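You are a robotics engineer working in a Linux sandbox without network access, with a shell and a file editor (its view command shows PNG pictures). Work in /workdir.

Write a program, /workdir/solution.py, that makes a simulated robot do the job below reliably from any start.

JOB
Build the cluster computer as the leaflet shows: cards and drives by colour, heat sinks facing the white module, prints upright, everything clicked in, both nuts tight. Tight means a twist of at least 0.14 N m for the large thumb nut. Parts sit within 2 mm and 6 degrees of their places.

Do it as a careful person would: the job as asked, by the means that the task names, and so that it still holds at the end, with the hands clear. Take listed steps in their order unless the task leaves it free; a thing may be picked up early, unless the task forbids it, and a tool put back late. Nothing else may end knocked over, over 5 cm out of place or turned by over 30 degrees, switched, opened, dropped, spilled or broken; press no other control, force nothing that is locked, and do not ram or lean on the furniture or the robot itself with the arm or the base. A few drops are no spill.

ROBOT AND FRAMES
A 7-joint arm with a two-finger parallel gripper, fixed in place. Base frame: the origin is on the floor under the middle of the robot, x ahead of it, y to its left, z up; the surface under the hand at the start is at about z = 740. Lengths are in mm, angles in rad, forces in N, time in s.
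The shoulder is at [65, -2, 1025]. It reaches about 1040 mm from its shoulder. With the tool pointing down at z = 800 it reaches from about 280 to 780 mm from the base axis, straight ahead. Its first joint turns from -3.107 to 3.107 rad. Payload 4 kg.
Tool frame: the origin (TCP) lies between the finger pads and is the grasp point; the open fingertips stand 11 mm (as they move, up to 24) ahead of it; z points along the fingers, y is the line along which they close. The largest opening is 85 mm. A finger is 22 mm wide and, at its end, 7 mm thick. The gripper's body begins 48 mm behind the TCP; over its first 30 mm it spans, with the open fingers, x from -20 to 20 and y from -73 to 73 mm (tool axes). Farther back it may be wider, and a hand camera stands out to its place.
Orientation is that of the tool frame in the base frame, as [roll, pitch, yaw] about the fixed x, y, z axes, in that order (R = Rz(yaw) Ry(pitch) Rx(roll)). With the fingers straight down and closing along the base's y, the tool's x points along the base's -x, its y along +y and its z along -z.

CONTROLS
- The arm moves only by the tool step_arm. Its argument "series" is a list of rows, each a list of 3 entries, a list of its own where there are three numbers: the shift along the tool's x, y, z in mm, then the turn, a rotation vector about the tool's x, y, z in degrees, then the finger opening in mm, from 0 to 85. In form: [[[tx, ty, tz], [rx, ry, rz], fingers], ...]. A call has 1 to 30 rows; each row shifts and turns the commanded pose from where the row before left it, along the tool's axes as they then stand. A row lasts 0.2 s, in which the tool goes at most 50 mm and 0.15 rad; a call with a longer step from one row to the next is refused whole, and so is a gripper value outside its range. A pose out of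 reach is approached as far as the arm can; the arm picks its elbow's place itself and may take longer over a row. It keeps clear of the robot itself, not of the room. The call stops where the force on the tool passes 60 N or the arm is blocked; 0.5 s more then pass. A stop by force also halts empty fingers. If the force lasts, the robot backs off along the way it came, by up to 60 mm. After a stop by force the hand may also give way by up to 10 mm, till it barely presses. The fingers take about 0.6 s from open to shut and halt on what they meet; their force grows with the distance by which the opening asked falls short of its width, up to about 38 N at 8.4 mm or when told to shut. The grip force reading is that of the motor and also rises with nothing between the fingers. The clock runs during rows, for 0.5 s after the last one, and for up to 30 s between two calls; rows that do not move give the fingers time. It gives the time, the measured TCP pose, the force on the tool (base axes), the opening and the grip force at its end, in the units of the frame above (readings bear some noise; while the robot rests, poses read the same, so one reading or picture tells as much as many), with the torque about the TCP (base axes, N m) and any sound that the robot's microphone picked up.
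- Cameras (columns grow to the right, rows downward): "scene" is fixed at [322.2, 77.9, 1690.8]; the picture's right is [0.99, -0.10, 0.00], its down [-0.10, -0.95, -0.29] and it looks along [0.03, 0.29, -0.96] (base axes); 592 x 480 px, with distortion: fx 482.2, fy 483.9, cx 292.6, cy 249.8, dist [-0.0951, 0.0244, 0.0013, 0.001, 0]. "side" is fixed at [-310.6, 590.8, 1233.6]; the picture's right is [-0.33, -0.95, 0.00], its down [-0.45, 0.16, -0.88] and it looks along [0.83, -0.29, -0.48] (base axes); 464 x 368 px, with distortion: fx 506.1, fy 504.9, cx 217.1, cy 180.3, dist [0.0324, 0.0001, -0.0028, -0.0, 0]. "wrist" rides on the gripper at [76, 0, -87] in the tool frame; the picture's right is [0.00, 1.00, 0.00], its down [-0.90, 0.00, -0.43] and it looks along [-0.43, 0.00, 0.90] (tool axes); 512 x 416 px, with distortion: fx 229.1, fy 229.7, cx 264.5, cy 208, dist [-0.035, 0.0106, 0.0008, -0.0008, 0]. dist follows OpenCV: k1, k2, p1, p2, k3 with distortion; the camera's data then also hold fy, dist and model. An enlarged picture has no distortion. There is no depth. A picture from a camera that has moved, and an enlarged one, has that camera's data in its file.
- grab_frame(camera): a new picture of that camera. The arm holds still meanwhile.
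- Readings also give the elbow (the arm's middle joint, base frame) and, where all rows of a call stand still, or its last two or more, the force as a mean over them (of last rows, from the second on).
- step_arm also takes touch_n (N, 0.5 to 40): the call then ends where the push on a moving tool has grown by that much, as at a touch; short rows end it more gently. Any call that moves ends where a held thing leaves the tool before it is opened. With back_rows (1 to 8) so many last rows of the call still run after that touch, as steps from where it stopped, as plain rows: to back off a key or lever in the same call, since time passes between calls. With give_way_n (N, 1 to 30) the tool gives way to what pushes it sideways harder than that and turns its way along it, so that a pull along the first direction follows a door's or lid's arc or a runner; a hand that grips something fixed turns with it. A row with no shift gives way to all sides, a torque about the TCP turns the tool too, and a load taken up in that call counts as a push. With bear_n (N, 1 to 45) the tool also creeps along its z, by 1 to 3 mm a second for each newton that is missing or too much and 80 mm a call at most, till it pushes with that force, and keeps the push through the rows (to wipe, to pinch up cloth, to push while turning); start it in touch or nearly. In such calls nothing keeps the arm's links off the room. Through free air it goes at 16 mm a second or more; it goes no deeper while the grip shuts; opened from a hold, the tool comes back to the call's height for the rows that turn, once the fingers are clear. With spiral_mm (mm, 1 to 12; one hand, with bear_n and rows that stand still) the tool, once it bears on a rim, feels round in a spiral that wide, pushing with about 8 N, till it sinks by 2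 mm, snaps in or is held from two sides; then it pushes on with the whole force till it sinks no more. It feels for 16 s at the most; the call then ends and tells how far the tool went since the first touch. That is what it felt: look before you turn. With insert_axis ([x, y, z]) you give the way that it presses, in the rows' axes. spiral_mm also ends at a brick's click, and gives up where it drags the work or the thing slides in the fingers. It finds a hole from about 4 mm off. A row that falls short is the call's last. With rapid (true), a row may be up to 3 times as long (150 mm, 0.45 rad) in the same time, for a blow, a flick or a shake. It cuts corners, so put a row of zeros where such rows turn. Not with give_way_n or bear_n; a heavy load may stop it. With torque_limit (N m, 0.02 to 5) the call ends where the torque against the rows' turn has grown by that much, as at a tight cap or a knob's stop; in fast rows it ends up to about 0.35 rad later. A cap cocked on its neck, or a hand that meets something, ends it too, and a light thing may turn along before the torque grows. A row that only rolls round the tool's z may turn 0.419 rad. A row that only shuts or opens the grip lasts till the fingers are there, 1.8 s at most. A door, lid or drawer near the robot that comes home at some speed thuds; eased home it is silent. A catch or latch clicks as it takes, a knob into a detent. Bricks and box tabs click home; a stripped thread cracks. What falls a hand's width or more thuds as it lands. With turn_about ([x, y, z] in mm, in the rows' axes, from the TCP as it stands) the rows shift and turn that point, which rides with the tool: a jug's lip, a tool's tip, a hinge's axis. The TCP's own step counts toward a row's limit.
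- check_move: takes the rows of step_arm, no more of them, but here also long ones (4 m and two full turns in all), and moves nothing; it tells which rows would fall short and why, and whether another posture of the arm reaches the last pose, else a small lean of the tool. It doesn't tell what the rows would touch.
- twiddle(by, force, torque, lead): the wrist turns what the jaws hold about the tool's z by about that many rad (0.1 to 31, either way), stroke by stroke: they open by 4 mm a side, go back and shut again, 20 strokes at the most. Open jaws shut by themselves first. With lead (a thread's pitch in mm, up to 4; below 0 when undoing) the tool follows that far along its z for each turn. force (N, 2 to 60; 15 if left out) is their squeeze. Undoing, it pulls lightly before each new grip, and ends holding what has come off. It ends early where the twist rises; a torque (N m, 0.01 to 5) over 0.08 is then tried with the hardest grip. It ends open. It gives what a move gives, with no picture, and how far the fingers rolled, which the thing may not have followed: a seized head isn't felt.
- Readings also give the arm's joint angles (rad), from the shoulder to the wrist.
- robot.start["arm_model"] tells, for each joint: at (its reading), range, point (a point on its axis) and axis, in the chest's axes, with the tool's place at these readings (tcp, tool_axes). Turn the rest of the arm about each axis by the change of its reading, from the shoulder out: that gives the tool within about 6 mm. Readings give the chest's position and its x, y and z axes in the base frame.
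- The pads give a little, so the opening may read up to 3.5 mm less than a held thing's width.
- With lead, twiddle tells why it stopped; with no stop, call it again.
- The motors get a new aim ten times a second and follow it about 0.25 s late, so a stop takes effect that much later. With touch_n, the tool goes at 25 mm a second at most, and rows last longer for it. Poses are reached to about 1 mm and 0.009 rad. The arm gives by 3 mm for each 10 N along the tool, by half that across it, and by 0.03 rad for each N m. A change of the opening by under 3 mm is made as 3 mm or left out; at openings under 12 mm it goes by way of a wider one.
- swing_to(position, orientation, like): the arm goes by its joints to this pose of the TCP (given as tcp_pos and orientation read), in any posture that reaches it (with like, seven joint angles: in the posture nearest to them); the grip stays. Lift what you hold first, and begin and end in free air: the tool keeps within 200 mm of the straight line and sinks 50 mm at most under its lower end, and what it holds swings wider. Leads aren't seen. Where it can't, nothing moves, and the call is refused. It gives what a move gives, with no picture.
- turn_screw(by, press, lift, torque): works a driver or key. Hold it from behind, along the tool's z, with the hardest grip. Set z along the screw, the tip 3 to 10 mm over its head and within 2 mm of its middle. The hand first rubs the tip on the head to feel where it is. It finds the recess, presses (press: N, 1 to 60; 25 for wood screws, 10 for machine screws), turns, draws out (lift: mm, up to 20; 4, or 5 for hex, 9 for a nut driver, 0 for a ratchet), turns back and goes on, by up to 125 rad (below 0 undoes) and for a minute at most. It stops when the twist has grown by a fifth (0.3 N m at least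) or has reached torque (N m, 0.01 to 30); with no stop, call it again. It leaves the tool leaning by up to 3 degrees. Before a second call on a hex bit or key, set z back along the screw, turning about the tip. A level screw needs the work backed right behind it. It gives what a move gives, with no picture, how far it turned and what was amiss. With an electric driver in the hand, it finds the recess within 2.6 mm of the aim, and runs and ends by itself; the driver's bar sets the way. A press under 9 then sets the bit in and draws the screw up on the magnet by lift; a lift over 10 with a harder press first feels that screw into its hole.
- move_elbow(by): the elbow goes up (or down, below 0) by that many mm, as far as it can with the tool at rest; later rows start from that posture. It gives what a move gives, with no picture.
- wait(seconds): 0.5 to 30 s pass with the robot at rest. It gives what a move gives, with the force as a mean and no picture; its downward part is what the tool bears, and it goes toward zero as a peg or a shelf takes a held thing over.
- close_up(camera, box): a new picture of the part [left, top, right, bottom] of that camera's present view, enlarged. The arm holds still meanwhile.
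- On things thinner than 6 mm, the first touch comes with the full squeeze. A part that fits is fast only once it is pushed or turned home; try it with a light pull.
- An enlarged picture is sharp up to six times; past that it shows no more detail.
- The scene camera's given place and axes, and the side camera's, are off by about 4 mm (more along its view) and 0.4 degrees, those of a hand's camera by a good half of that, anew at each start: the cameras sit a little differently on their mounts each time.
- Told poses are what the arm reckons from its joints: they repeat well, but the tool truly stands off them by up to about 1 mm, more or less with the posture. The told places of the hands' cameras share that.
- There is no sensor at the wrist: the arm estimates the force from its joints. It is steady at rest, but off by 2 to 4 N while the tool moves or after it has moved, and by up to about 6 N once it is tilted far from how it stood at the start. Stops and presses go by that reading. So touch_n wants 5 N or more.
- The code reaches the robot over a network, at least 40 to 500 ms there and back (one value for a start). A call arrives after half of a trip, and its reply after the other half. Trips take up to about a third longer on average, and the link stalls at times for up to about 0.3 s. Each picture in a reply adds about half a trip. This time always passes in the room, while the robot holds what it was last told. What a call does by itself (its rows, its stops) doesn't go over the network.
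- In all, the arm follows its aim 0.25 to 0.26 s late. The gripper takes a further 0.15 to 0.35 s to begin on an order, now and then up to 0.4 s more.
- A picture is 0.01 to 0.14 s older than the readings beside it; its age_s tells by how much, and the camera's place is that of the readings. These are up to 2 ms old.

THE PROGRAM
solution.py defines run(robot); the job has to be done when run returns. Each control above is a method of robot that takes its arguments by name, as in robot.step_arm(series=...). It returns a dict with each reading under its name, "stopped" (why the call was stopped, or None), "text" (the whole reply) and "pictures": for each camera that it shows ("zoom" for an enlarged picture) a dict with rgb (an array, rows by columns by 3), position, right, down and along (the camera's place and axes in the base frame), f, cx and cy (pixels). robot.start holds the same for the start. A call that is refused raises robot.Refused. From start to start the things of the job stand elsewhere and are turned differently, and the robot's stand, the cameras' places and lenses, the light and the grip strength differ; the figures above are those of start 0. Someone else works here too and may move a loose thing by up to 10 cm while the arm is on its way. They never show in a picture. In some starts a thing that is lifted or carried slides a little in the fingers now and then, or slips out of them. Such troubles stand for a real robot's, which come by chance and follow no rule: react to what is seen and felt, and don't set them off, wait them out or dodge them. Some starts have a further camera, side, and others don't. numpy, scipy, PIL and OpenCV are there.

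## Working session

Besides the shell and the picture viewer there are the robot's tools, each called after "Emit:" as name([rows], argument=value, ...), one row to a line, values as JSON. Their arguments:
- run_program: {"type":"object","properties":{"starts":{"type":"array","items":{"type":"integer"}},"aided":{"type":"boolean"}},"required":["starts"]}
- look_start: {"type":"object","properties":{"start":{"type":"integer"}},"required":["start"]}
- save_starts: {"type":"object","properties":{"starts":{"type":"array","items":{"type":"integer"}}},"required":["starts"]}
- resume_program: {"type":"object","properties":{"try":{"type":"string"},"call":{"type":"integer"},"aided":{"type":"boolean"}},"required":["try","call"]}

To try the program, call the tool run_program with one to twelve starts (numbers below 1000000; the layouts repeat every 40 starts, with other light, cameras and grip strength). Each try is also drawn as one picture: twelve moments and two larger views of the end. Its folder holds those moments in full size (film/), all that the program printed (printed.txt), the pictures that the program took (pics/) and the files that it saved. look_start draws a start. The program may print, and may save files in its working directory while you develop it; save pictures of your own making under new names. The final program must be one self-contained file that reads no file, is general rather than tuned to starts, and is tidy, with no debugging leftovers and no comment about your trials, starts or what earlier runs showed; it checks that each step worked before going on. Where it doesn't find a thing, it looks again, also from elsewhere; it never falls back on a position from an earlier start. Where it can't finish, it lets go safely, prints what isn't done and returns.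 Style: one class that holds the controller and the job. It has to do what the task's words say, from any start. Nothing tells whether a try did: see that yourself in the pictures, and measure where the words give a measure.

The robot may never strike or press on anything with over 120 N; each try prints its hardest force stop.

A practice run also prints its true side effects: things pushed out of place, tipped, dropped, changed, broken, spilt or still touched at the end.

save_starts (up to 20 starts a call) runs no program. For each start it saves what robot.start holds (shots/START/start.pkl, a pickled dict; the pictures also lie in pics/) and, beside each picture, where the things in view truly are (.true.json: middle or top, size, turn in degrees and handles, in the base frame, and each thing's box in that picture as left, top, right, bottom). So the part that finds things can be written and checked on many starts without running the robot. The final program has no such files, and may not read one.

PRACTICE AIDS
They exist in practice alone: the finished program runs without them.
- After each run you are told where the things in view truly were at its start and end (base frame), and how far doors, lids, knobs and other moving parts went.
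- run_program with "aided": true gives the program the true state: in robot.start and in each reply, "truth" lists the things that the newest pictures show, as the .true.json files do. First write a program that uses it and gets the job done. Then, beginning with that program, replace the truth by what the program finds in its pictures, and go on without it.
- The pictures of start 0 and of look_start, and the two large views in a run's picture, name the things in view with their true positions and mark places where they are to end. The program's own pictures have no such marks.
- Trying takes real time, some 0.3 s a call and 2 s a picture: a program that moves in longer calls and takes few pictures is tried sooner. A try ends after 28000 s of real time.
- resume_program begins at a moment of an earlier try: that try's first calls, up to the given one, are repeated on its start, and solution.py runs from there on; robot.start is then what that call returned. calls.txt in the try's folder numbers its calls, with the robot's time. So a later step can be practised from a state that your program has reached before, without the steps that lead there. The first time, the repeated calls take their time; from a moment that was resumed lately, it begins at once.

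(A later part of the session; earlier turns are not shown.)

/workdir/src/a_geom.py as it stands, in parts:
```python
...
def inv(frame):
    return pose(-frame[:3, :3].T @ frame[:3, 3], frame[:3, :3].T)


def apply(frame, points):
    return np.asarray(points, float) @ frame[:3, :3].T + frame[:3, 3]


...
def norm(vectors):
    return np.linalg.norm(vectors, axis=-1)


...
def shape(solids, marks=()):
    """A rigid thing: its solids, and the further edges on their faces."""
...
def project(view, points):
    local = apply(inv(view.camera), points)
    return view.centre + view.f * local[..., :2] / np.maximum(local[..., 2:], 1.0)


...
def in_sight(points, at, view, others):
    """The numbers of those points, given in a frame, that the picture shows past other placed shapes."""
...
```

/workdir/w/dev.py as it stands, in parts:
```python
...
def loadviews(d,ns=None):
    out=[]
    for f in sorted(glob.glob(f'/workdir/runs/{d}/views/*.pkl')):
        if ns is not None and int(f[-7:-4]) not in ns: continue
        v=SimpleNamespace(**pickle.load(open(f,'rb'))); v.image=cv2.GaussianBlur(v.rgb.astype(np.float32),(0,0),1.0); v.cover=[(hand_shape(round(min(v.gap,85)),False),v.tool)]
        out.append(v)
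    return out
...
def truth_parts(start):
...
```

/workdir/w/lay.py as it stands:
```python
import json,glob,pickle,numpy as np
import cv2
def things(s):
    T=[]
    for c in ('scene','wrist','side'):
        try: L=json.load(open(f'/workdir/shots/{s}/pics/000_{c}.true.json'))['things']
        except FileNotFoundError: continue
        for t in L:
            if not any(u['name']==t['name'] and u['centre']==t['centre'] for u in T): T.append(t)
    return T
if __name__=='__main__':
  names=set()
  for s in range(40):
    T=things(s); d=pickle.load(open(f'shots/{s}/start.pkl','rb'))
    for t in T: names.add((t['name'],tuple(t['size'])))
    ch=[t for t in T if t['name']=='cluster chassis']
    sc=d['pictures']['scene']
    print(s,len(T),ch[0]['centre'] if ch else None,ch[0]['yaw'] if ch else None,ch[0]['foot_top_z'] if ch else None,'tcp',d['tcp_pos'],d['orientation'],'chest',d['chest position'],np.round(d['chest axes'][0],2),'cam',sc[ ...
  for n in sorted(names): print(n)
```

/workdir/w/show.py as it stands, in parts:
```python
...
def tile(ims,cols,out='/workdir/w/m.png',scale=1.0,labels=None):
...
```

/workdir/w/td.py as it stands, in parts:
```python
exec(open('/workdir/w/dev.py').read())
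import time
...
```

```bash
cd /workdir; cut -c1-230 runs/012_start0/log.txt | sed -n '/===== 1/,$p' | head -150
```

```text
===== 1 white module
    plan (34, array([ 0.  ,  0.  , 35.06]), 0.0, array([  0.29, 478.34, 775.06,  -0.  ,  -0.  ,   1.35]), array([  0.7 , 518.59, 791.84,   0.  ,   0.  ,  -1.35])) 0.1s
  #30 move [518.  138.  830.1  94.    0. ] miss [ 0.32 -0.7   1.99  0.32  0.    0.09]  F [-0.9, 0.6, -1.5] gap 85.2 t=47.1 
    fit[measure] pic12 step [ 0.65 -0.59  0.07 -0.    0.01 -0.01] sup 0.82 n 77 at [518.5 138.7 740.1  94.    0. ]
  #32 move [518.5 138.7 810.1  94.    0. ] miss [ 0.91 -0.41  2.64 -0.09 -0.11 -0.03] {'pause': 2} F [-1.8, 0.4, -1.0] gap 44.5 t=48.9 
  #33 move [518.5 138.7 775.1  94.    0. ] miss [ 0.34 -0.85  2.74  0.02 -0.17 -0.03] {'touch_n': 8} F [-1.4, 0.2, -0.9] gap 44.5 t=50.9 
    fit[measure] pic13 step [ 0.03 -0.    0.28 -0.    0.01 -0.1 ] sup 0.83 n 154 at [518.5 138.7 740.3  93.9   0. ]
  #35 move [518.5 138.7 775.1  94.    0. ] miss [ 0.33 -0.76  2.06  0.02 -0.17 -0.03] {'pause': 1} F [-0.4, -0.5, -0.5] gap 34.1 t=52.7 
  #36 move [518.5 138.7 790.1  94.    0. ] miss [ 0.52 -0.64  2.26  0.02 -0.11 -0.03] {'stride': 10} F [-0.4, 0.8, 1.5] gap 34.1 t=53.6 
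    fit[feel] pic14 step [-0.48  0.17 -0.24  0.05  0.71 -0.08] sup 0.73 n 42 at [518.1 138.6 755.4  94.1   0.7]
  #38 move [458.  332.9 810.3 -37.3   0.9] miss [-0.34 -0.55  2.29 -0.03 -0.   -0.2 ]  F [-1.3, -0.9, -0.5] gap 34.1 t=58.8 
    fit[feel] pic15 step [-0.05  0.12 -0.01  0.04  0.4  -0.06] sup 0.67 n 39 at [457.  334.  775.3 -37.    0.3]
    fit[sight] pic15 step [-0.23 -0.93  0.27  0.01  0.03 -0.01] sup 0.75 n 175 at [403.8 372.7 740.1 -37.3   0.1]
    sight miss [-0.25  1.38 18.21 -0.07 -0.41  0.28] by tool 18.2
  #40 move [457.5 332.3 798.5 -37.4   1.3] miss [-0.67 -0.08  2.14 -0.34 -0.04 -0.26] {'stride': 15} F [-0.3, 0.6, -0.7] gap 34.1 t=59.7 
    fit[feel] pic16 step [-0.02  0.38  0.1   0.09  0.18 -0.06] sup 0.73 n 57 at [455.7 333.  763.6 -36.9   0.3]
    fit[sight] pic16 step [-0.11  0.32  0.06 -0.01  0.01  0.04] sup 0.71 n 116 at [403.9 373.  740.2 -37.2   0.1]
    sight miss [-0.63 -0.59  6.53 -0.23 -0.17  0.29] by tool 6.5
  #42 move [457.9 332.9 798.7 -37.4   1.5] miss [-1.44 -0.26  1.93 -0.31  0.21 -0.28] {'stride': 15} F [-1.2, -0.1, 0.2] gap 34.1 t=60.6 
    fit[feel] pic17 step [-0.03  0.05 -0.01  0.07  0.17 -0.07] sup 0.72 n 56 at [455.5 333.7 764.3 -36.8   0.3]
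    fit[sight] pic17 step [ 0.23 -0.24  0.   -0.    0.    0.  ] sup 0.75 n 115 at [404.  372.7 740.2 -37.2   0.1]
    sight miss [-1.46  0.15  7.19 -0.21 -0.34  0.37] by tool 7.2
  #44 move [458.1 332.6 798.7 -37.5   1.7] miss [ 0.81 -0.22  1.7  -0.34 -0.03  0.11] {'stride': 15} F [0.7, -0.8, 0.9] gap 34.1 t=61.5 
    fit[feel] pic18 step [ 0.08  0.05  0.17  0.08  0.07 -0.05] sup 0.75 n 58 at [457.1 332.3 764.1 -37.2   0.2]
    fit[sight] pic18 step [-0.24  0.26  0.06 -0.   -0.   -0.04] sup 0.73 n 116 at [404.  373.  740.3 -37.3   0.1]
    sight miss [ 0.94 -0.28  6.89 -0.19 -0.2   0.03] by tool 6.9
  #46 says stopped in row 3: touch
  #46 move [458.1 332.6 780.7 -37.5   1.7] miss [  0.14  -0.66 -15.12  -0.22   0.2    0.06] {'touch_n': 8, 'stride': 5} F [1.4, 0.1, 1.0] gap 34.1 t=62.8 STOP
    fit[feel] pic19 step [-0.02  0.01 -0.07  0.06  0.12 -0.05] sup 0.75 n 58 at [457.7 332.9 763.3 -37.1   0.3]
    fit[sight] pic19 step [-0.03  0.02  0.1  -0.    0.01  0.02] sup 0.76 n 115 at [403.9 373.1 740.4 -37.2   0.1]
    sight miss [ 1.08  0.55  6.04 -0.09 -0.39  0.12] by tool 6.0
  #48 says the tool went since the first touch: [-0.5, -0.4, -5.1] | heard: snap | stopped in row 5: it sank and bears again, or is held from two sides; the commanded pose is now the measured one
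  #48 move [459.  332.8 795.8 -37.5   1.6] miss [ 0.02  0.92  5.45 -0.13  0.12 -0.46] {'pause': 5, 'bear_n': 28, 'insert_axis': [0.026374345949856444, -0.008601798170948877, 0.9996151274085161], 'spiral_mm': 2.5} F [1.5, -1.3, -0.
  #49 move [458.3 332.1 790.3 -37.1   1.5] miss [ 0.    0.    0.   -0.    0.   -0.06]  F [0.2, -1.3, -0.1] gap 34.1 t=70.9 
    fit[feel] pic20 step [-0.07 -0.    0.04  0.06 -0.03 -0.03] sup 0.70 n 54 at [456.9 331.9 757.4 -36.6   0.4]
    fit[sight] pic20 step [-0.04 -0.45 -0.01  0.   -0.   -0.04] sup 0.80 n 104 at [403.6 372.8 740.4 -37.3   0.1]
    sight miss [ 1.07 -0.25  0.13 -0.17 -0.46  0.63] by tool 0.1
  #51 move [458.3 332.1 790.3 -37.    1.5] miss [ 0.55 -0.65  1.13  0.    0.    0.  ] {'pause': 1} F [-0.9, 0.8, 0.0] gap 39.6 t=72.5 
  #52 move [460.2 332.  834.2 -37.    1.5] miss [ 0.18 -0.71  0.77  0.11  0.    0.  ]  F [-1.8, -0.4, -0.8] gap 39.6 t=73.3 
   TRUTH orange power module [196.45 -46.22  13.92] [740.0, 768.0] 60.0 0
   TRUTH white network module [68.5  -0.32 30.73] [757.0, 786.0] -37.0 1
== saved 1 at call 53 t=73.3 real 88 cpu 4
===== 2 orange module
    plan (34, array([ 0.  ,  0.  , 35.06]), 0.0, array([  0.43, 519.49, 775.06,  -0.  ,  -0.  ,   0.62]), array([  0.96, 505.09, 792.52,   0.  ,   0.  ,  -1.61])) 0.1s
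  #54 move [532.  217.  830.1  60.    0. ] miss [ 0.9   0.96 -0.01  0.09  0.    0.13]  F [0.0, -0.2, -0.5] gap 85.2 t=77.0 
    fit[measure] pic21 step [-0.23  0.25 -0.01  0.   -0.01 -0.05] sup 0.83 n 77 at [531.7 216.9 740.   60.    0. ]
  #56 move [531.7 216.9 810.   60.    0. ] miss [ 0.86  0.54  1.27  0.09 -0.01  0.08] {'pause': 2} F [-0.7, -0.2, 0.9] gap 43.6 t=78.8 
  #57 move [531.7 216.9 775.   60.    0. ] miss [ 0.49 -0.29  1.37  0.09 -0.01  0.08] {'touch_n': 8} F [-0.3, 1.1, -0.7] gap 43.6 t=80.8 
    fit[measure] pic22 step [ 0.05 -0.1   0.16  0.   -0.03  0.01] sup 0.84 n 156 at [531.8 216.9 740.1  60.    0. ]
  #59 move [531.7 216.9 775.   60.    0. ] miss [ 0.67 -0.17  0.9   0.09 -0.01  0.08] {'pause': 1} F [-0.1, 0.8, -0.8] gap 34.1 t=83.0 
  #60 move [531.7 216.9 790.   60.    0. ] miss [ 0.56  0.24  1.2   0.09 -0.01  0.08] {'stride': 10} F [0.2, -0.6, -0.3] gap 34.1 t=84.0 
    fit[feel] pic23 step [ 0.04  0.21  0.03 -0.01  1.32  0.  ] sup 0.78 n 46 at [532.1 216.8 754.9  59.9   1.4]
  #62 move [352.1 412.3 812.5 -37.3   1.4] miss [ 0.52 -1.78  0.26  0.08 -0.05  0.03]  F [-0.4, 1.4, 0.6] gap 34.1 t=88.2 
    fit[feel] pic24 step [-0.03  0.31 -0.07  0.05  0.37 -0.06] sup 0.80 n 62 at [352.3 413.2 778.3 -37.3   0.2]
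    fit[sight] pic24 step [-0.11 -0.24  0.    0.   -0.   -0.01] sup 0.66 n 107 at [403.4 372.6 740.4 -37.3   0.1]
    sight miss [ 0.72  1.31 20.87  0.05 -0.29  0.03] by tool 20.9
  #64 move [352.1 412.3 800.4 -37.3   1.8] miss [ 0.5  -1.55  0.35 -0.17 -0.09 -0.04] {'stride': 15} F [-1.5, 0.2, 0.2] gap 34.1 t=89.2 
    fit[feel] pic25 step [ 0.04  0.07 -0.01  0.05  0.18 -0.05] sup 0.80 n 63 at [351.9 413.4 766.2 -37.2   0.2]
    fit[sight] pic25 step [0.05 0.33 0.03 0.   0.   0.02] sup 0.67 n 85 at [403.7 372.9 740.4 -37.3   0.1]
    sight miss [ 0.27  0.95  8.69 -0.19 -0.03  0.08] by tool 8.7
  #66 move [352.4 412.6 800.4 -37.4   2. ] miss [ 0.59 -1.12  0.62 -0.12  0.09 -0.07] {'stride': 15} F [-1.4, 0.2, -0.1] gap 34.1 t=90.1 
    fit[feel] pic26 step [ 0.05  0.02 -0.04  0.05  0.13 -0.04] sup 0.81 n 64 at [352.2 413.3 765.8 -37.1   0.2]
    fit[sight] pic26 step [-0.01  0.05  0.03  0.    0.   -0.  ] sup 0.68 n 84 at [403.7 372.9 740.4 -37.3   0.1]
    sight miss [ 0.59  0.94  8.3  -0.14 -0.17  0.13] by tool 8.3
  #68 move [352.4 412.7 800.4 -37.4   2.1] miss [ 0.62 -1.04  0.62 -0.07  0.22 -0.12] {'stride': 15} F [-1.5, 0.0, 0.1] gap 34.1 t=91.0 
    fit[feel] pic27 step [ 0.02  0.01 -0.03  0.04  0.02 -0.04] sup 0.81 n 64 at [352.3 413.2 765.9 -37.1   0.1]
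    fit[sight] pic27 step [0.08 0.01 0.01 0.   0.   0.01] sup 0.67 n 84 at [403.8 372.9 740.4 -37.3   0.1]
    sight miss [ 0.54  0.94  8.32 -0.09 -0.19  0.15] by tool 8.3
  #70 says stopped in row 3: touch
  #70 move [352.4 412.7 782.4 -37.4   2.1] miss [ -1.34  -1.05 -14.12  -0.24  -0.01  -0.12] {'touch_n': 8, 'stride': 5} F [-2.4, -1.4, 1.0] gap 34.1 t=92.3 STOP
    fit[feel] pic28 step [-0.03 -0.   -0.01  0.03 -0.06 -0.01] sup 0.81 n 64 at [351.1 414.2 762.7 -37.1   0.2]
    fit[sight] pic28 step [-0.05  0.11 -0.    0.    0.   -0.01] sup 0.69 n 86 at [403.8 373.  740.4 -37.3   0.1]
    sight miss [-0.89  0.96  5.16 -0.17  0.    0.2 ] by tool 5.2
  #72 says the tool went since the first touch: [-2.6, -1.7, -5.1] | heard: snap | stopped in row 5: it sank and bears again, or is held from two sides; the commanded pose is now the measured one
  #72 move [352.4 414.1 796.6 -37.3   2.2] miss [-0.79  2.97  5.12  1.98  1.73  0.78] {'pause': 5, 'bear_n': 28, 'insert_axis': [0.036313512874377625, -0.006485014513961291, 0.9993194050800152], 'spiral_mm': 2.5} F [-1.5, 0.8, 0.5
  #73 move [349.9 412.3 791.7 -38.1   1.6] miss [ 0.    0.01  0.22 -0.11  0.   -0.  ]  F [-1.1, 1.2, 0.6] gap 34.1 t=103.1 
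    fit[feel] pic29 step [-0.02 -0.    0.06  0.03 -0.13 -0.03] sup 0.80 n 63 at [350.  412.8 757.4 -37.9   2.3]
    fit[sight] pic29 step [ 0.17 -0.71 -0.01  0.    0.    0.01] sup 0.66 n 70 at [403.5 372.3 740.4 -37.3   0.1]
    sight miss [-1.09 -0.18 -0.12  1.73 -1.59 -0.59] by tool -0.1
  #75 move [349.9 412.3 791.5 -38.1   1.5] miss [ 0.08 -0.07 -0.16  0.    0.    0.  ] {'pause': 1} F [-1.1, 0.1, 0.0] gap 39.6 t=104.7 
  #76 move [349.5 411.2 836.7 -38.1   1.5] miss [-0.    0.39  0.17  0.11  0.   -0.  ]  F [-1.1, 0.1, -0.9] gap 39.6 t=105.6 
   TRUTH orange power module [-66.62  -0.8   30.47] [757.0, 786.0] -38.0 1
   TRUTH white network module [68.37  0.1  30.69] [757.0, 786.0] -36.0 1
== saved 2 at call 77 t=105.6 real 131 cpu 5
===== 3 guide
    plan (12, array([-0. , -0. , 48.2]), 0.0, array([  1.09, 666.48, 788.2 ,  -0.  ,  -0.  ,   1.46]), array([  0.83, 542.45, 798.62,   0.  ,   0.  ,  -1.48])) 0.1s
  #78 move [370.  590.  843.2 146.    0. ] miss [-0.33 -0.04  0.41 -0.09  0.11 -0.1 ]  F [-0.8, 0.3, 0.0] gap 85.2 t=111.8 
    fit[measure] pic30 step [-0.62  1.25 -0.05 -0.02 -0.   -0.43] sup 0.67 n 99 at [370.2 591.4 740.  -34.4   0. ]
  #80 move [370.2 591.4 823.2 145.6   0. ] miss [-0.06  0.37  0.07  0.19  0.12  0.09] {'pause': 2} F [0.9, -0.3, 0.8] gap 22.0 t=113.6 
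  #81 move [370.2 591.4 788.2 145.6   0. ] miss [-0.34 -0.04 -0.23  0.19  0.12  0.09] {'touch_n': 8} F [-0.5, -0.2, 0.3] gap 22.0 t=115.5 
    fit[measure] pic31 step [ 0.19  0.05  0.16 -0.02 -0.04 -0.03] sup 0.67 n 194 at [370.4 591.3 740.1 -34.5   0.1]
  #83 move [370.2 591.4 788.2 145.6   0. ] miss [-0.34 -0.04 -0.14  0.19  0.12  0.09] {'pause': 1} F [-0.2, -0.1, 0.3] gap 12.0 t=116.8 
  #84 move [370.2 591.4 803.2 145.6   0. ] miss [-0.14  0.43 -0.44  0.13  0.12  0.09] {'stride': 10} F [-1.9, -0.9, -0.5] gap 12.0 t=117.8 
    fit[feel] pic32 step [ 0.04  0.21 -0.38  0.04  0.02  0.01] sup 0.68 n 90 at [370.2 591.7 755.4 -34.5   0.2]
  #86 move [425.3 401.2 826.2 -37.2   0.1] miss [-0.02  0.23  0.01 -0.06  0.13 -0.22]  F [-0.1, -0.5, -1.0] gap 12.0 t=124.1 
    fit[feel] pic33 step [ 0.05  0.03 -0.05 -0.03  0.06 -0.  ] sup 0.66 n 88 at [425.5 400.7 778.5 143.    0.2]
    fit[sight] pic33 step [ 0.29 -0.33 -0.29 -0.05 -0.03  0.2 ] sup 0.66 n 422 at [403.5 372.7 740.1 -37.    0.1]
    sight miss [-0.61  0.41 28.41  0.18  0.24  0.08] by tool 28.4
  #88 move [425.3 401.7 813.9 -37.    0.1] miss [0.14 0.52 0.59 0.05 0.04 0.26] {'stride': 15} F [-0.9, 0.4, 0.2] gap 12.0 t=125.0 
    fit[feel] pic34 step [ 0.04  0.03 -0.02 -0.04 -0.03 -0.02] sup 0.67 n 89 at [425.1 400.8 765.7 142.7   0.1]
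    fit[sight] pic34 step [-0.07  0.22  0.01 -0.04 -0.02  0.07] sup 0.66 n 407 at [403.5 372.5 740.1 -37.    0.2]
    sight miss [-0.16  0.39 15.6   0.06  0.08 -0.3 ] by tool 15.6
  #90 says stopped in row 5: touch
  #90 move [425.3 401.6 788.9 -37.    0.1] miss [ 0.27 -0.63 -8.5   0.16  0.04  0.15] {'touch_n': 8, 'stride': 5} F [-0.5, 1.2, 0.6] gap 12.0 t=127.0 STOP
    fit[feel] pic35 step [-0.03  0.02  0.02 -0.04 -0.08 -0.01] sup 0.67 n 90 at [425.7 401.9 749.6 142.8   0.2]
    fit[sight] pic35 step [ 0.13 -0.03  0.1  -0.02  0.   -0.04] sup 0.64 n 349 at [403.4 372.6 740.2 -37.    0.2]
    sight miss [-0.13 -0.86 -0.69  0.06 -0.01 -0.18] by tool -0.7
  #92 move [425.9 402.  797.4 -37.2   0.2] miss [ 0.01 -0.15  0.18 -0.    0.    0.11] {'pause': 5, 'bear_n': 28, 'insert_axis': [-0.0005512114126038996, 0.0022552815256498123, 0.9999973049319777]} F [-6.1, -5.2, 28.3] gap 12.0 t=1
  #93 move [426.  402.1 809.9 -37.3   0.2] miss [ 0.08 -0.02 12.64  0.06 -0.   -0.11]  F [-1.4, -1.4, 5.2] gap 12.0 t=129.5 STOP
    fit[feel] pic36 step [ 0.   -0.01 -0.01 -0.09  0.02  0.02] sup 0.68 n 91 at [426.1 401.9 749.7 142.8   0.2]
    fit[sight] pic36 step [-0.29  0.08  0.12 -0.02  0.   -0.07] sup 0.65 n 355 at [403.6 372.4 740.3 -37.1   0.1]
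    sight miss [-0.18 -1.12 -0.67 -0.03 -0.02 -0.11] by tool -0.7
  #95 move [426.1 402.1 797.3 -37.2   0.3] miss [-0.02  0.14  0.11 -0.17  0.    0.  ] {'pause': 1} F [-1.5, 0.1, 0.6] gap 17.9 t=131.3 
  #96 move [425.9 401.9 842.2 -37.2   0.1] miss [-0.62  0.78  2.9   0.11  0.   -0.  ]  F [-2.4, 1.4, 0.2] gap 17.9 t=132.1 
   TRUTH cream card guide [ 0.59 36.42 28.64] [749.0, 790.0] 143.0 0
   TRUTH cream card guide [-141.63  209.66   18.9 ] [740.0, 781.0] -53.0 0
  #98 move [425.3 400.9 827.3 -37.2   0. ] miss [-0.82  0.46  3.6  -0.09 -0.    0.  ] {'pause': 3} F [-1.3, -1.3, 0.3] gap 0.0 t=133.5 
  #99 says stopped in row 4: touch
  #99 move [425.3 400.9 809.3 -37.2   0. ] miss [-0.32  0.46 -5.5  -0.09 -0.    0.  ] {'touch_n': 8, 'stride': 5} F [-1.8, 0.3, -0.3] gap 0.0 t=135.1 STOP
  #100 move [424.8 400.8 814.8 -37.2   0.1] miss [ 0.29 -1.1   0.2   0.58 -0.12 -0.11] {'pause': 5, 'bear_n': 35, 'insert_axis': [0.0, -0.0015926529164868282, 0.9999987317275394]} F [-7.6, -6.8, 34.9] gap 0.0 t=136.6 STOP
  #101 move [425.7 401.5 830.3 -37.1   0.5] miss [-0.11  0.11 15.4  -0.4  -0.06  0.06]  F [-1.4, -0.5, 10.3] gap 0.0 t=137.3 STOP
  #102 move [425.3 400.9 845.3 -37.2   0. ] miss [-0.3   0.82  6.1  -0.02  0.23 -0.06]  F [0.1, -1.0, 1.3] gap 0.0 t=138.2 STOP
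  #103 move [425.3 400.9 845.3 -37.2   0. ] miss [-0.09 -0.22 -0.8  -0.21 -0.17 -0.11]  F [-1.1, -0.5, -0.8] gap 0.0 t=139.0 
PRESS False
   TRUTH cream card guide [ 0.59 36.42 28.64] [749.0, 790.0] 143.0 0
   TRUTH cream card guide [-141.63  209.66   18.9 ] [740.0, 781.0] -53.0 0
== saved 3 at call 104 t=139.0 real 173 cpu 6
===== 4 guide
    plan (12, array([-0. , -0. , 48.2]), 0.0, array([  1.05, 719.77, 788.2 ,  -0.  ,  -0.  ,   1.16]), array([  0.82, 470.1 , 798.39,   0.  ,  -0.  ,   1.68])) 0.1s
  #105 move [413.5 618.8 843.2 127.    0. ] miss [-0.4  -0.19 -0.69  0.21  0.17  0.03]  F [-0.3, 0.2, 0.1] gap 85.2 t=145.2 
    fit[measure] pic37 step [-0.98  0.32  0.19  0.01 -0.01 -0.2 ] sup 0.60 n 79 at [416.7 626.  740.2 -53.2   0. ]
  #107 move [416.7 626.  823.4 126.8   0. ] miss [ 0.14 -0.52 -0.89  0.15  0.18 -0.11] {'pause': 2} F [0.8, 1.7, 1.1] gap 22.0 t=147.0 
  #108 move [416.7 626.  788.4 126.8   0. ] miss [ 0.24 -0.83 -0.79  0.15  0.18 -0.11] {'touch_n': 8} F [0.1, -0.1, 0.2] gap 22.0 t=149.0 
    fit[measure] pic38 step [ 0.15  0.3   0.05  0.02 -0.05 -0.23] sup 0.62 n 171 at [417.  626.  740.2 -53.4   0.1]
  #110 move [416.7 626.  788.4 126.8   0. ] miss [ 0.28 -0.54 -1.3   0.15  0.18 -0.11] {'pause': 1} F [-0.2, -0.1, 2.1] gap 12.0 t=151.1 
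  #111 move [416.7 626.  803.4 126.8   0. ] miss [-0.12 -0.84  0.2   0.15  0.18 -0.11] {'stride': 10} F [0.5, -1.9, -0.2] gap 12.0 t=152.0 
    fit[feel] pic39 step [ 0.2   0.17 -0.23 -0.02 -0.19  0.04] sup 0.65 n 86 at [416.3 625.2 754.2 -53.1   0.2]
  #113 move [381.7 343.4 827.4 143.    0.5] miss [-0.91 -0.39 -0.39  0.15 -0.16 -0.17]  F [0.2, -0.5, -0.4] gap 12.0 t=155.2 
    fit[feel] pic40 step [ 0.14 -0.05 -0.23  0.04  0.38 -0.09] sup 0.64 n 85 at [381.4 342.4 779.  -36.9   0.5]
    fit[sight] pic40 step [ 0.09  0.47  0.15 -0.04  0.01  0.09] sup 0.55 n 353 at [403.9 372.7 740.4 -37.    0. ]
    sight miss [ 0.27 -1.68 28.7  -0.2   0.3   0.14] by tool 28.7
  #115 move [382.1 343.8 815.3 142.9   0. ] miss [-1.25 -1.58 -0.21  0.21  0.28 -0.18] {'stride': 15} F [-1.0, 0.6, -0.8] gap 12.0 t=156.2 
    fit[feel] pic41 step [-0.01  0.04 -0.06  0.02 -0.11  0.01] sup 0.64 n 85 at [382.  341.6 766.4 -36.9   0.4]
    fit[sight] pic41 step [ 0.22  0.17  0.17  0.   -0.03  0.07] sup 0.54 n 293 at [404.1 372.8 740.6 -36.9   0. ]
    sight miss [ 1.   -2.15 15.95 -0.27  0.24  0.05] by tool 15.9
  #117 move [382.3 343.8 815.4 143.    0. ] miss [-1.98 -1.13 -0.38  0.18  0.2  -0.09] {'stride': 15} F [-0.6, 0.1, -0.4] gap 12.0 t=157.2 
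    fit[feel] pic42 step [-0.03  0.06 -0.06  0.02  0.1   0.01] sup 0.65 n 87 at [383.1 342.  767.  -36.9   0.5]
    fit[sight] pic42 step [-0.3   0.13  0.18  0.01 -0.02  0.04] sup 0.54 n 298 at [403.9 373.  740.7 -36.9   0. ]
    sight miss [ 1.92 -1.31 16.35 -0.27  0.35 -0.  ] by tool 16.4
  #119 move [382.1 344.  815.6 143.1   0. ] miss [-0.67 -0.94 -0.05  0.26  0.26 -0.04] {'stride': 15} F [-0.2, -0.5, -0.6] gap 12.0 t=158.2 
```

View /workdir/runs/012_start0/film.png

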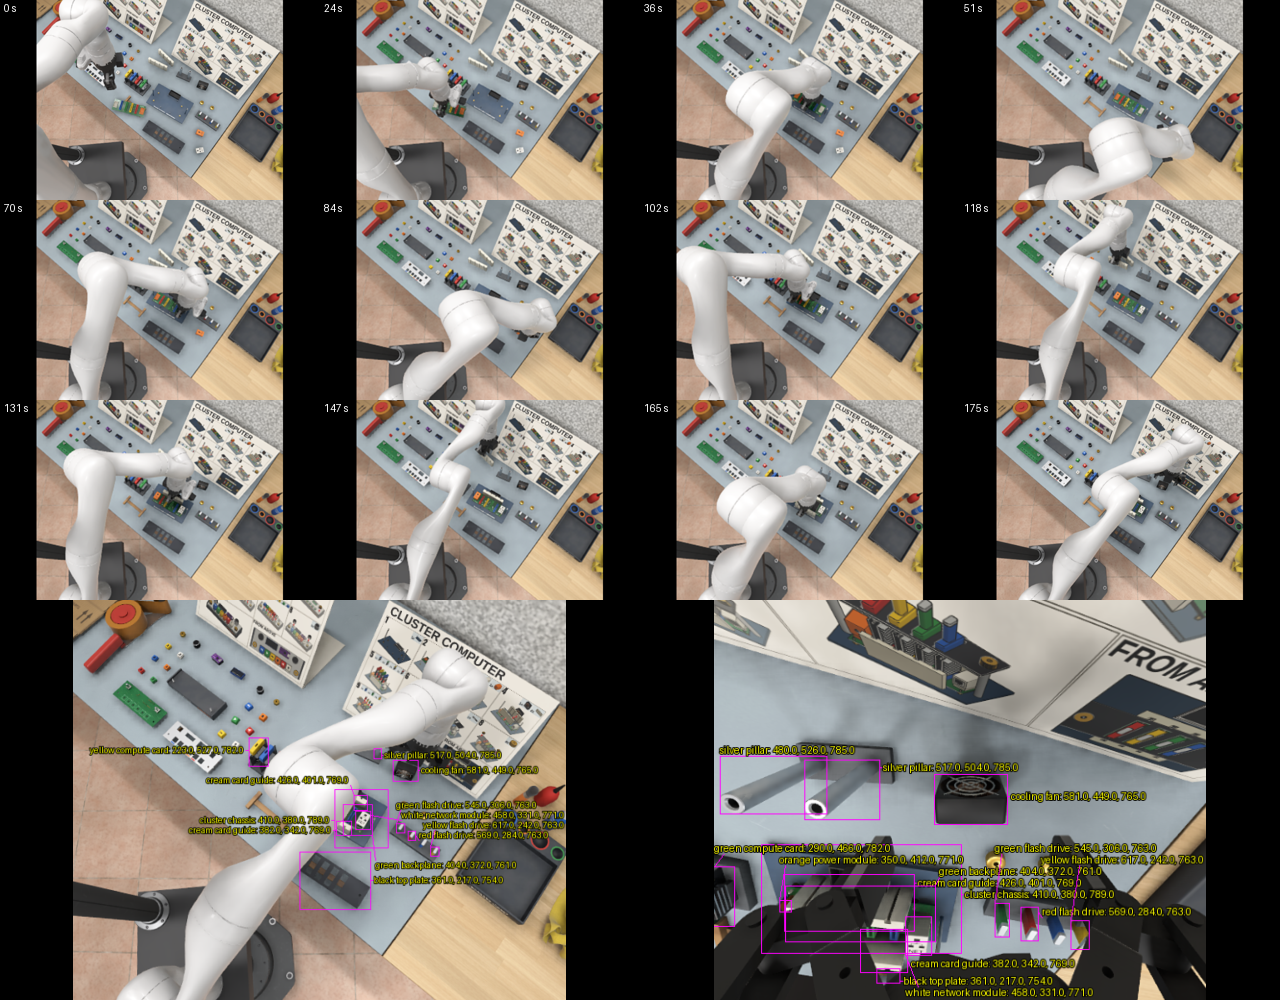

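```bash
cd /workdir; cut -c1-200 runs/012_start0/log.txt | tail -32; ls runs/00[3-7]*/ runs/00[3-7]*/pics | head -80; ls w/*.png
```

```text
    fit[sight] pic45 step [ 0.36  0.3   0.54  0.01 -0.01 -0.02] sup 0.43 n 193 at [402.8 372.5 742.2 -36.8   0. ]
    sight miss [ 0.94 -0.97 -2.55 -0.35 -0.05 -0.08] by tool -2.6
  #126 move [382.3 343.4 798.5 143.1   0.4] miss [-0.04 -0.22  0.08  0.   -0.   -0.06] {'pause': 1} F [-1.2, -0.7, 0.3] gap 17.9 t=164.5 
  #127 move [382.5 343.  843.4 143.2   0.4] miss [-0.84 -1.09  2.19 -0.13 -0.34  0.  ]  F [-0.8, 0.4, 0.5] gap 17.9 t=165.3 
   TRUTH cream card guide [ 1.35 35.47 26.89] [749.0, 790.0] 143.0 0
   TRUTH cream card guide [  1.48 -35.6   27.17] [749.0, 790.0] -37.0 0
  #129 move [381.9 344.5 829.4 143.2   0. ] miss [-0.16 -0.61  2.49  0.09  0.06 -0.  ] {'pause': 3} F [-0.2, 0.3, 0.4] gap 0.0 t=166.7 
  #130 says stopped in row 4: touch
  #130 move [381.9 344.5 811.4 143.2   0. ] miss [-0.3  -0.63 -3.71  0.09  0.06 -0.  ] {'touch_n': 8, 'stride': 5} F [0.5, 1.7, 0.6] gap 0.0 t=168.3 STOP
  #131 move [381.7 343.9 815.1 143.2   0.1] miss [ 0.12  1.66  0.8  -0.53 -0.29  0.06] {'pause': 5, 'bear_n': 35, 'insert_axis': [-0.0009999998333333417, 0.0015926521201604367, 0.9999982317282153]} F 
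  #132 move [382.6 345.3 830.1 143.1   0.5] miss [-0.3  -0.59 15.05  0.23 -0.17 -0.06]  F [-1.2, 0.0, 8.5] gap 0.0 t=170.6 STOP
  #133 move [381.9 344.5 847.4 143.2   0. ] miss [-0.52 -1.09  2.99  0.03 -0.    0.  ]  F [-1.5, -0.9, 0.6] gap 0.0 t=171.4 
PRESS False
   TRUTH cream card guide [ 1.35 35.47 26.89] [749.0, 790.0] 143.0 0
   TRUTH cream card guide [  1.48 -35.6   27.17] [749.0, 790.0] -37.0 0
== saved 4 at call 134 t=171.4 real 215 cpu 7
===== 5 fan
    plan (50, array([-0.  ,  0.  , 48.83]), 0.0, array([  0.71, 687.78, 788.83,  -0.  ,  -0.  ,   0.39]), array([  0.84, 558.69, 802.56,   0.  ,  -0.  ,   0.09])) 0.4s
  #135 move [581.  449.  843.8  63.    0. ] miss [-1.36 -0.16  5.1   0.09 -0.4  -0.08]  F [0.0, 0.2, 0.5] gap 85.2 t=175.0 STOP
Traceback (most recent call last):
  File "solution.py", line 1186, in run
    for k in range(7): b.simple(k)
                       ~~~~~~~~^^^
  File "solution.py", line 1170, in simple
    goal = s.take(p, s.chassis @ p.seat); seat = inv(s.chassis) @ goal
  File "solution.py", line 969, in take
    self.travel(drawn_in(part.at @ hold.tool @ pose(-55 * Z)))
    ~~~~~~~~~~~^^^^^^^^^^^^^^^^^^^^^^^^^^^^^^^^^^^^^^^^^^^^^^^
  File "solution.py", line 820, in travel
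    raise Trouble('the arm was held up on its way')
<run_path>.Trouble: the arm was held up on its way

runs/003_start0/:
calls.txt
film
film.png
pics
printed.txt
solution.py

runs/003_start0/pics:
000_scene.json
000_scene.png
000_side.json
000_side.png
000_wrist.json
000_wrist.png
001_zoom.json
001_zoom.png
002_zoom.json
002_zoom.png
003_zoom.json
003_zoom.png
004_zoom.json
004_zoom.png
005_zoom.json
005_zoom.png
006_zoom.json
006_zoom.png
007_zoom.json
007_zoom.png
008_zoom.json
008_zoom.png
009_zoom.json
009_zoom.png

runs/004_start0/:
calls.txt
film
film.png
pics
printed.txt
solution.py

runs/004_start0/pics:
000_scene.json
000_scene.png
000_side.json
000_side.png
000_wrist.json
000_wrist.png
007_wrist.json
007_wrist.png
008_zoom.json
008_zoom.png
010_wrist.json
010_wrist.png
011_zoom.json
011_zoom.png
012_zoom.json
012_zoom.png
013_zoom.json
013_zoom.png
014_zoom.json
014_zoom.png
015_zoom.json
015_zoom.png
016_zoom.json
016_zoom.png
017_zoom.json
017_zoom.png
018_zoom.json
018_zoom.png
019_zoom.json
019_zoom.png
020_zoom.json
020_zoom.png
021_zoom.json
021_zoom.png
022_zoom.json
022_zoom.png

w/det0.png
w/det14.png
w/det15.png
w/det2.png
w/det5.png
w/det9.png
w/m.png
w/m2.png
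w/m3.png
w/m4.png
```

```bash
cd /workdir; cat w/mont.py; python3 w/mont.py w/m.png 5 0.3 runs/004_start0/pics/0[0-2]*_zoom.png; cut -c1-200 runs/012_start0/log.txt | sed -n '/#119/,/#126/p'
```

```text
import sys,cv2,numpy as np
def mont(files,out,cols=3,scale=1.0,crop=None):
    ims=[]
    for f in files:
        im=cv2.imread(f)
        if crop: im=im[crop[1]:crop[3],crop[0]:crop[2]]
        im=cv2.resize(im,None,fx=scale,fy=scale,interpolation=cv2.INTER_CUBIC if scale>1 else cv2.INTER_AREA)
        cv2.putText(im,f[-28:],(3,12),cv2.FONT_HERSHEY_SIMPLEX,0.4,(0,255,255),1)
        ims.append(im)
    h=max(i.shape[0] for i in ims);w=max(i.shape[1] for i in ims)
    rows=(len(ims)+cols-1)//cols
    M=np.zeros((rows*h,cols*w,3),np.uint8)
    for k,i in enumerate(ims):
        M[k//cols*h:k//cols*h+i.shape[0],k%cols*w:k%cols*w+i.shape[1]]=i
    cv2.imwrite(out,M)
if __name__=='__main__':
    mont(sys.argv[4:],sys.argv[1],int(sys.argv[2]),float(sys.argv[3]))
  #119 move [382.1 344.  815.6 143.1   0. ] miss [-0.67 -0.94 -0.05  0.26  0.26 -0.04] {'stride': 15} F [-0.2, -0.5, -0.6] gap 12.0 t=158.2 
    fit[feel] pic43 step [ 0.04  0.03  0.13 -0.01 -0.22  0.01] sup 0.66 n 88 at [382.1 342.9 766.5 -36.9   0.3]
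    fit[sight] pic43 step [-0.08 -0.14  0.28  0.02 -0.02 -0.  ] sup 0.53 n 287 at [403.7 372.9 741.  -36.9   0. ]
    sight miss [ 0.65 -1.01 15.55 -0.28  0.13  0.  ] by tool 15.5
  #121 says stopped in row 5: touch
  #121 move [382.1 342.8 790.6 143.1   0. ] miss [ 0.11  0.23 -7.92  0.09  0.4  -0.04] {'touch_n': 8, 'stride': 5} F [-0.8, 0.2, -1.4] gap 12.0 t=160.1 STOP
    fit[feel] pic44 step [-0.02 -0.05  0.   -0.05 -0.12  0.06] sup 0.67 n 89 at [382.  343.  749.7 -37.    0.1]
    fit[sight] pic44 step [-0.83 -0.03  0.67  0.03 -0.04  0.05] sup 0.51 n 219 at [402.9 373.2 741.7 -36.8   0. ]
    sight miss [ 1.36 -1.02 -1.98 -0.23 -0.04 -0.11] by tool -2.0
  #123 move [382.2 343.1 798.5 143.1   0.4] miss [-0.04  0.27  0.07 -0.06  0.    0.  ] {'pause': 5, 'bear_n': 28, 'insert_axis': [-0.006374677538559023, 0.0012434150257843982, 0.9999789084802505]} F [
  #124 move [382.3 343.3 811.3 143.1   0.4] miss [-0.03  0.09 12.82  0.06 -0.   -0.  ]  F [-1.5, -0.1, 6.0] gap 12.0 t=162.7 STOP
    fit[feel] pic45 step [ 0.01 -0.01  0.01  0.02 -0.03  0.03] sup 0.67 n 88 at [382.2 343.3 749.6 -36.9   0.2]
    fit[sight] pic45 step [ 0.36  0.3   0.54  0.01 -0.01 -0.02] sup 0.43 n 193 at [402.8 372.5 742.2 -36.8   0. ]
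    sight miss [ 0.94 -0.97 -2.55 -0.35 -0.05 -0.08] by tool -2.6
  #126 move [382.3 343.4 798.5 143.1   0.4] miss [-0.04 -0.22  0.08  0.   -0.   -0.06] {'pause': 1} F [-1.2, -0.7, 0.3] gap 17.9 t=164.5 
```

View /workdir/w/m.png

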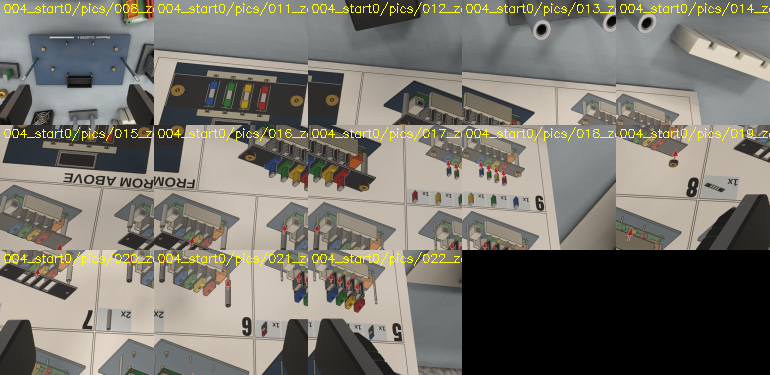

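```bash
cd /workdir; cat w/show.py; cat > w/crop.py <<'E'
exec(open('/workdir/w/dev.py').read())
def crops(runs, name, size=200, most=12, margin=1.25):
    out=[]
    for d in runs:
        s=int(d.split('start')[1]); V=loadviews(d); ch,T=truth_parts(s)
        for t in T:
            if t.name==name and t.at is not None:
                for v in V:
                    px=project(v,apply(t.at,t.shape.corners)); 
                    if len(in_sight(t.shape.corners,t.at,v,()))<len(t.shape.corners): continue
                    c=(px.min(0)+px.max(0))/2; h=np.ptp(px,axis=0).max()/2*margin
                    M=np.array([[2*h/size,0,c[0]-h],[0,2*h/size,c[1]-h]])
                    im=cv2.warpAffine(v.rgb,M,(size,size),flags=cv2.INTER_CUBIC|cv2.WARP_INVERSE_MAP)
                    im=np.clip(255*(im/255.)**0.6,0,255).astype(np.uint8)
                    eye=apply(inv(t.at),v.camera[:3,3]); cv2.putText(im,f'{s}/{v.n} {eye[0]:.0f},{eye[1]:.0f},{eye[2]:.0f}',(2,12),0,0.4,(255,255,0),1)
                    out.append((h*norm(eye[:2])/norm(eye),im))
    out.sort(key=lambda e:-e[0]); return [e[1] for e in out[:most]]
if __name__=='__main__':
    tile(crops([f'011_start{s}' for s in (0,2,5,9,14,15)],sys.argv[1],most=18),6,out='/workdir/w/m.png')
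E
python3 w/crop.py fan; python3 w/mont.py w/m2.png 2 1 runs/003_start0/pics/00[1-4]_zoom.png
```

```text
import pickle,sys,cv2,numpy as np
def tile(ims,cols,out='/workdir/w/m.png',scale=1.0,labels=None):
    ims=[cv2.resize(np.ascontiguousarray(i[...,::-1]),None,fx=scale,fy=scale,interpolation=cv2.INTER_AREA if scale<1 else cv2.INTER_CUBIC) for i in ims]
    h=max(i.shape[0] for i in ims);w=max(i.shape[1] for i in ims)
    M=np.zeros(((len(ims)+cols-1)//cols*h,cols*w,3),np.uint8)
    for k,i in enumerate(ims):
        if labels: cv2.putText(i,str(labels[k]),(3,12),cv2.FONT_HERSHEY_SIMPLEX,0.45,(0,255,255),1)
        M[k//cols*h:k//cols*h+i.shape[0],k%cols*w:k%cols*w+i.shape[1]]=i
    cv2.imwrite(out,M)
```

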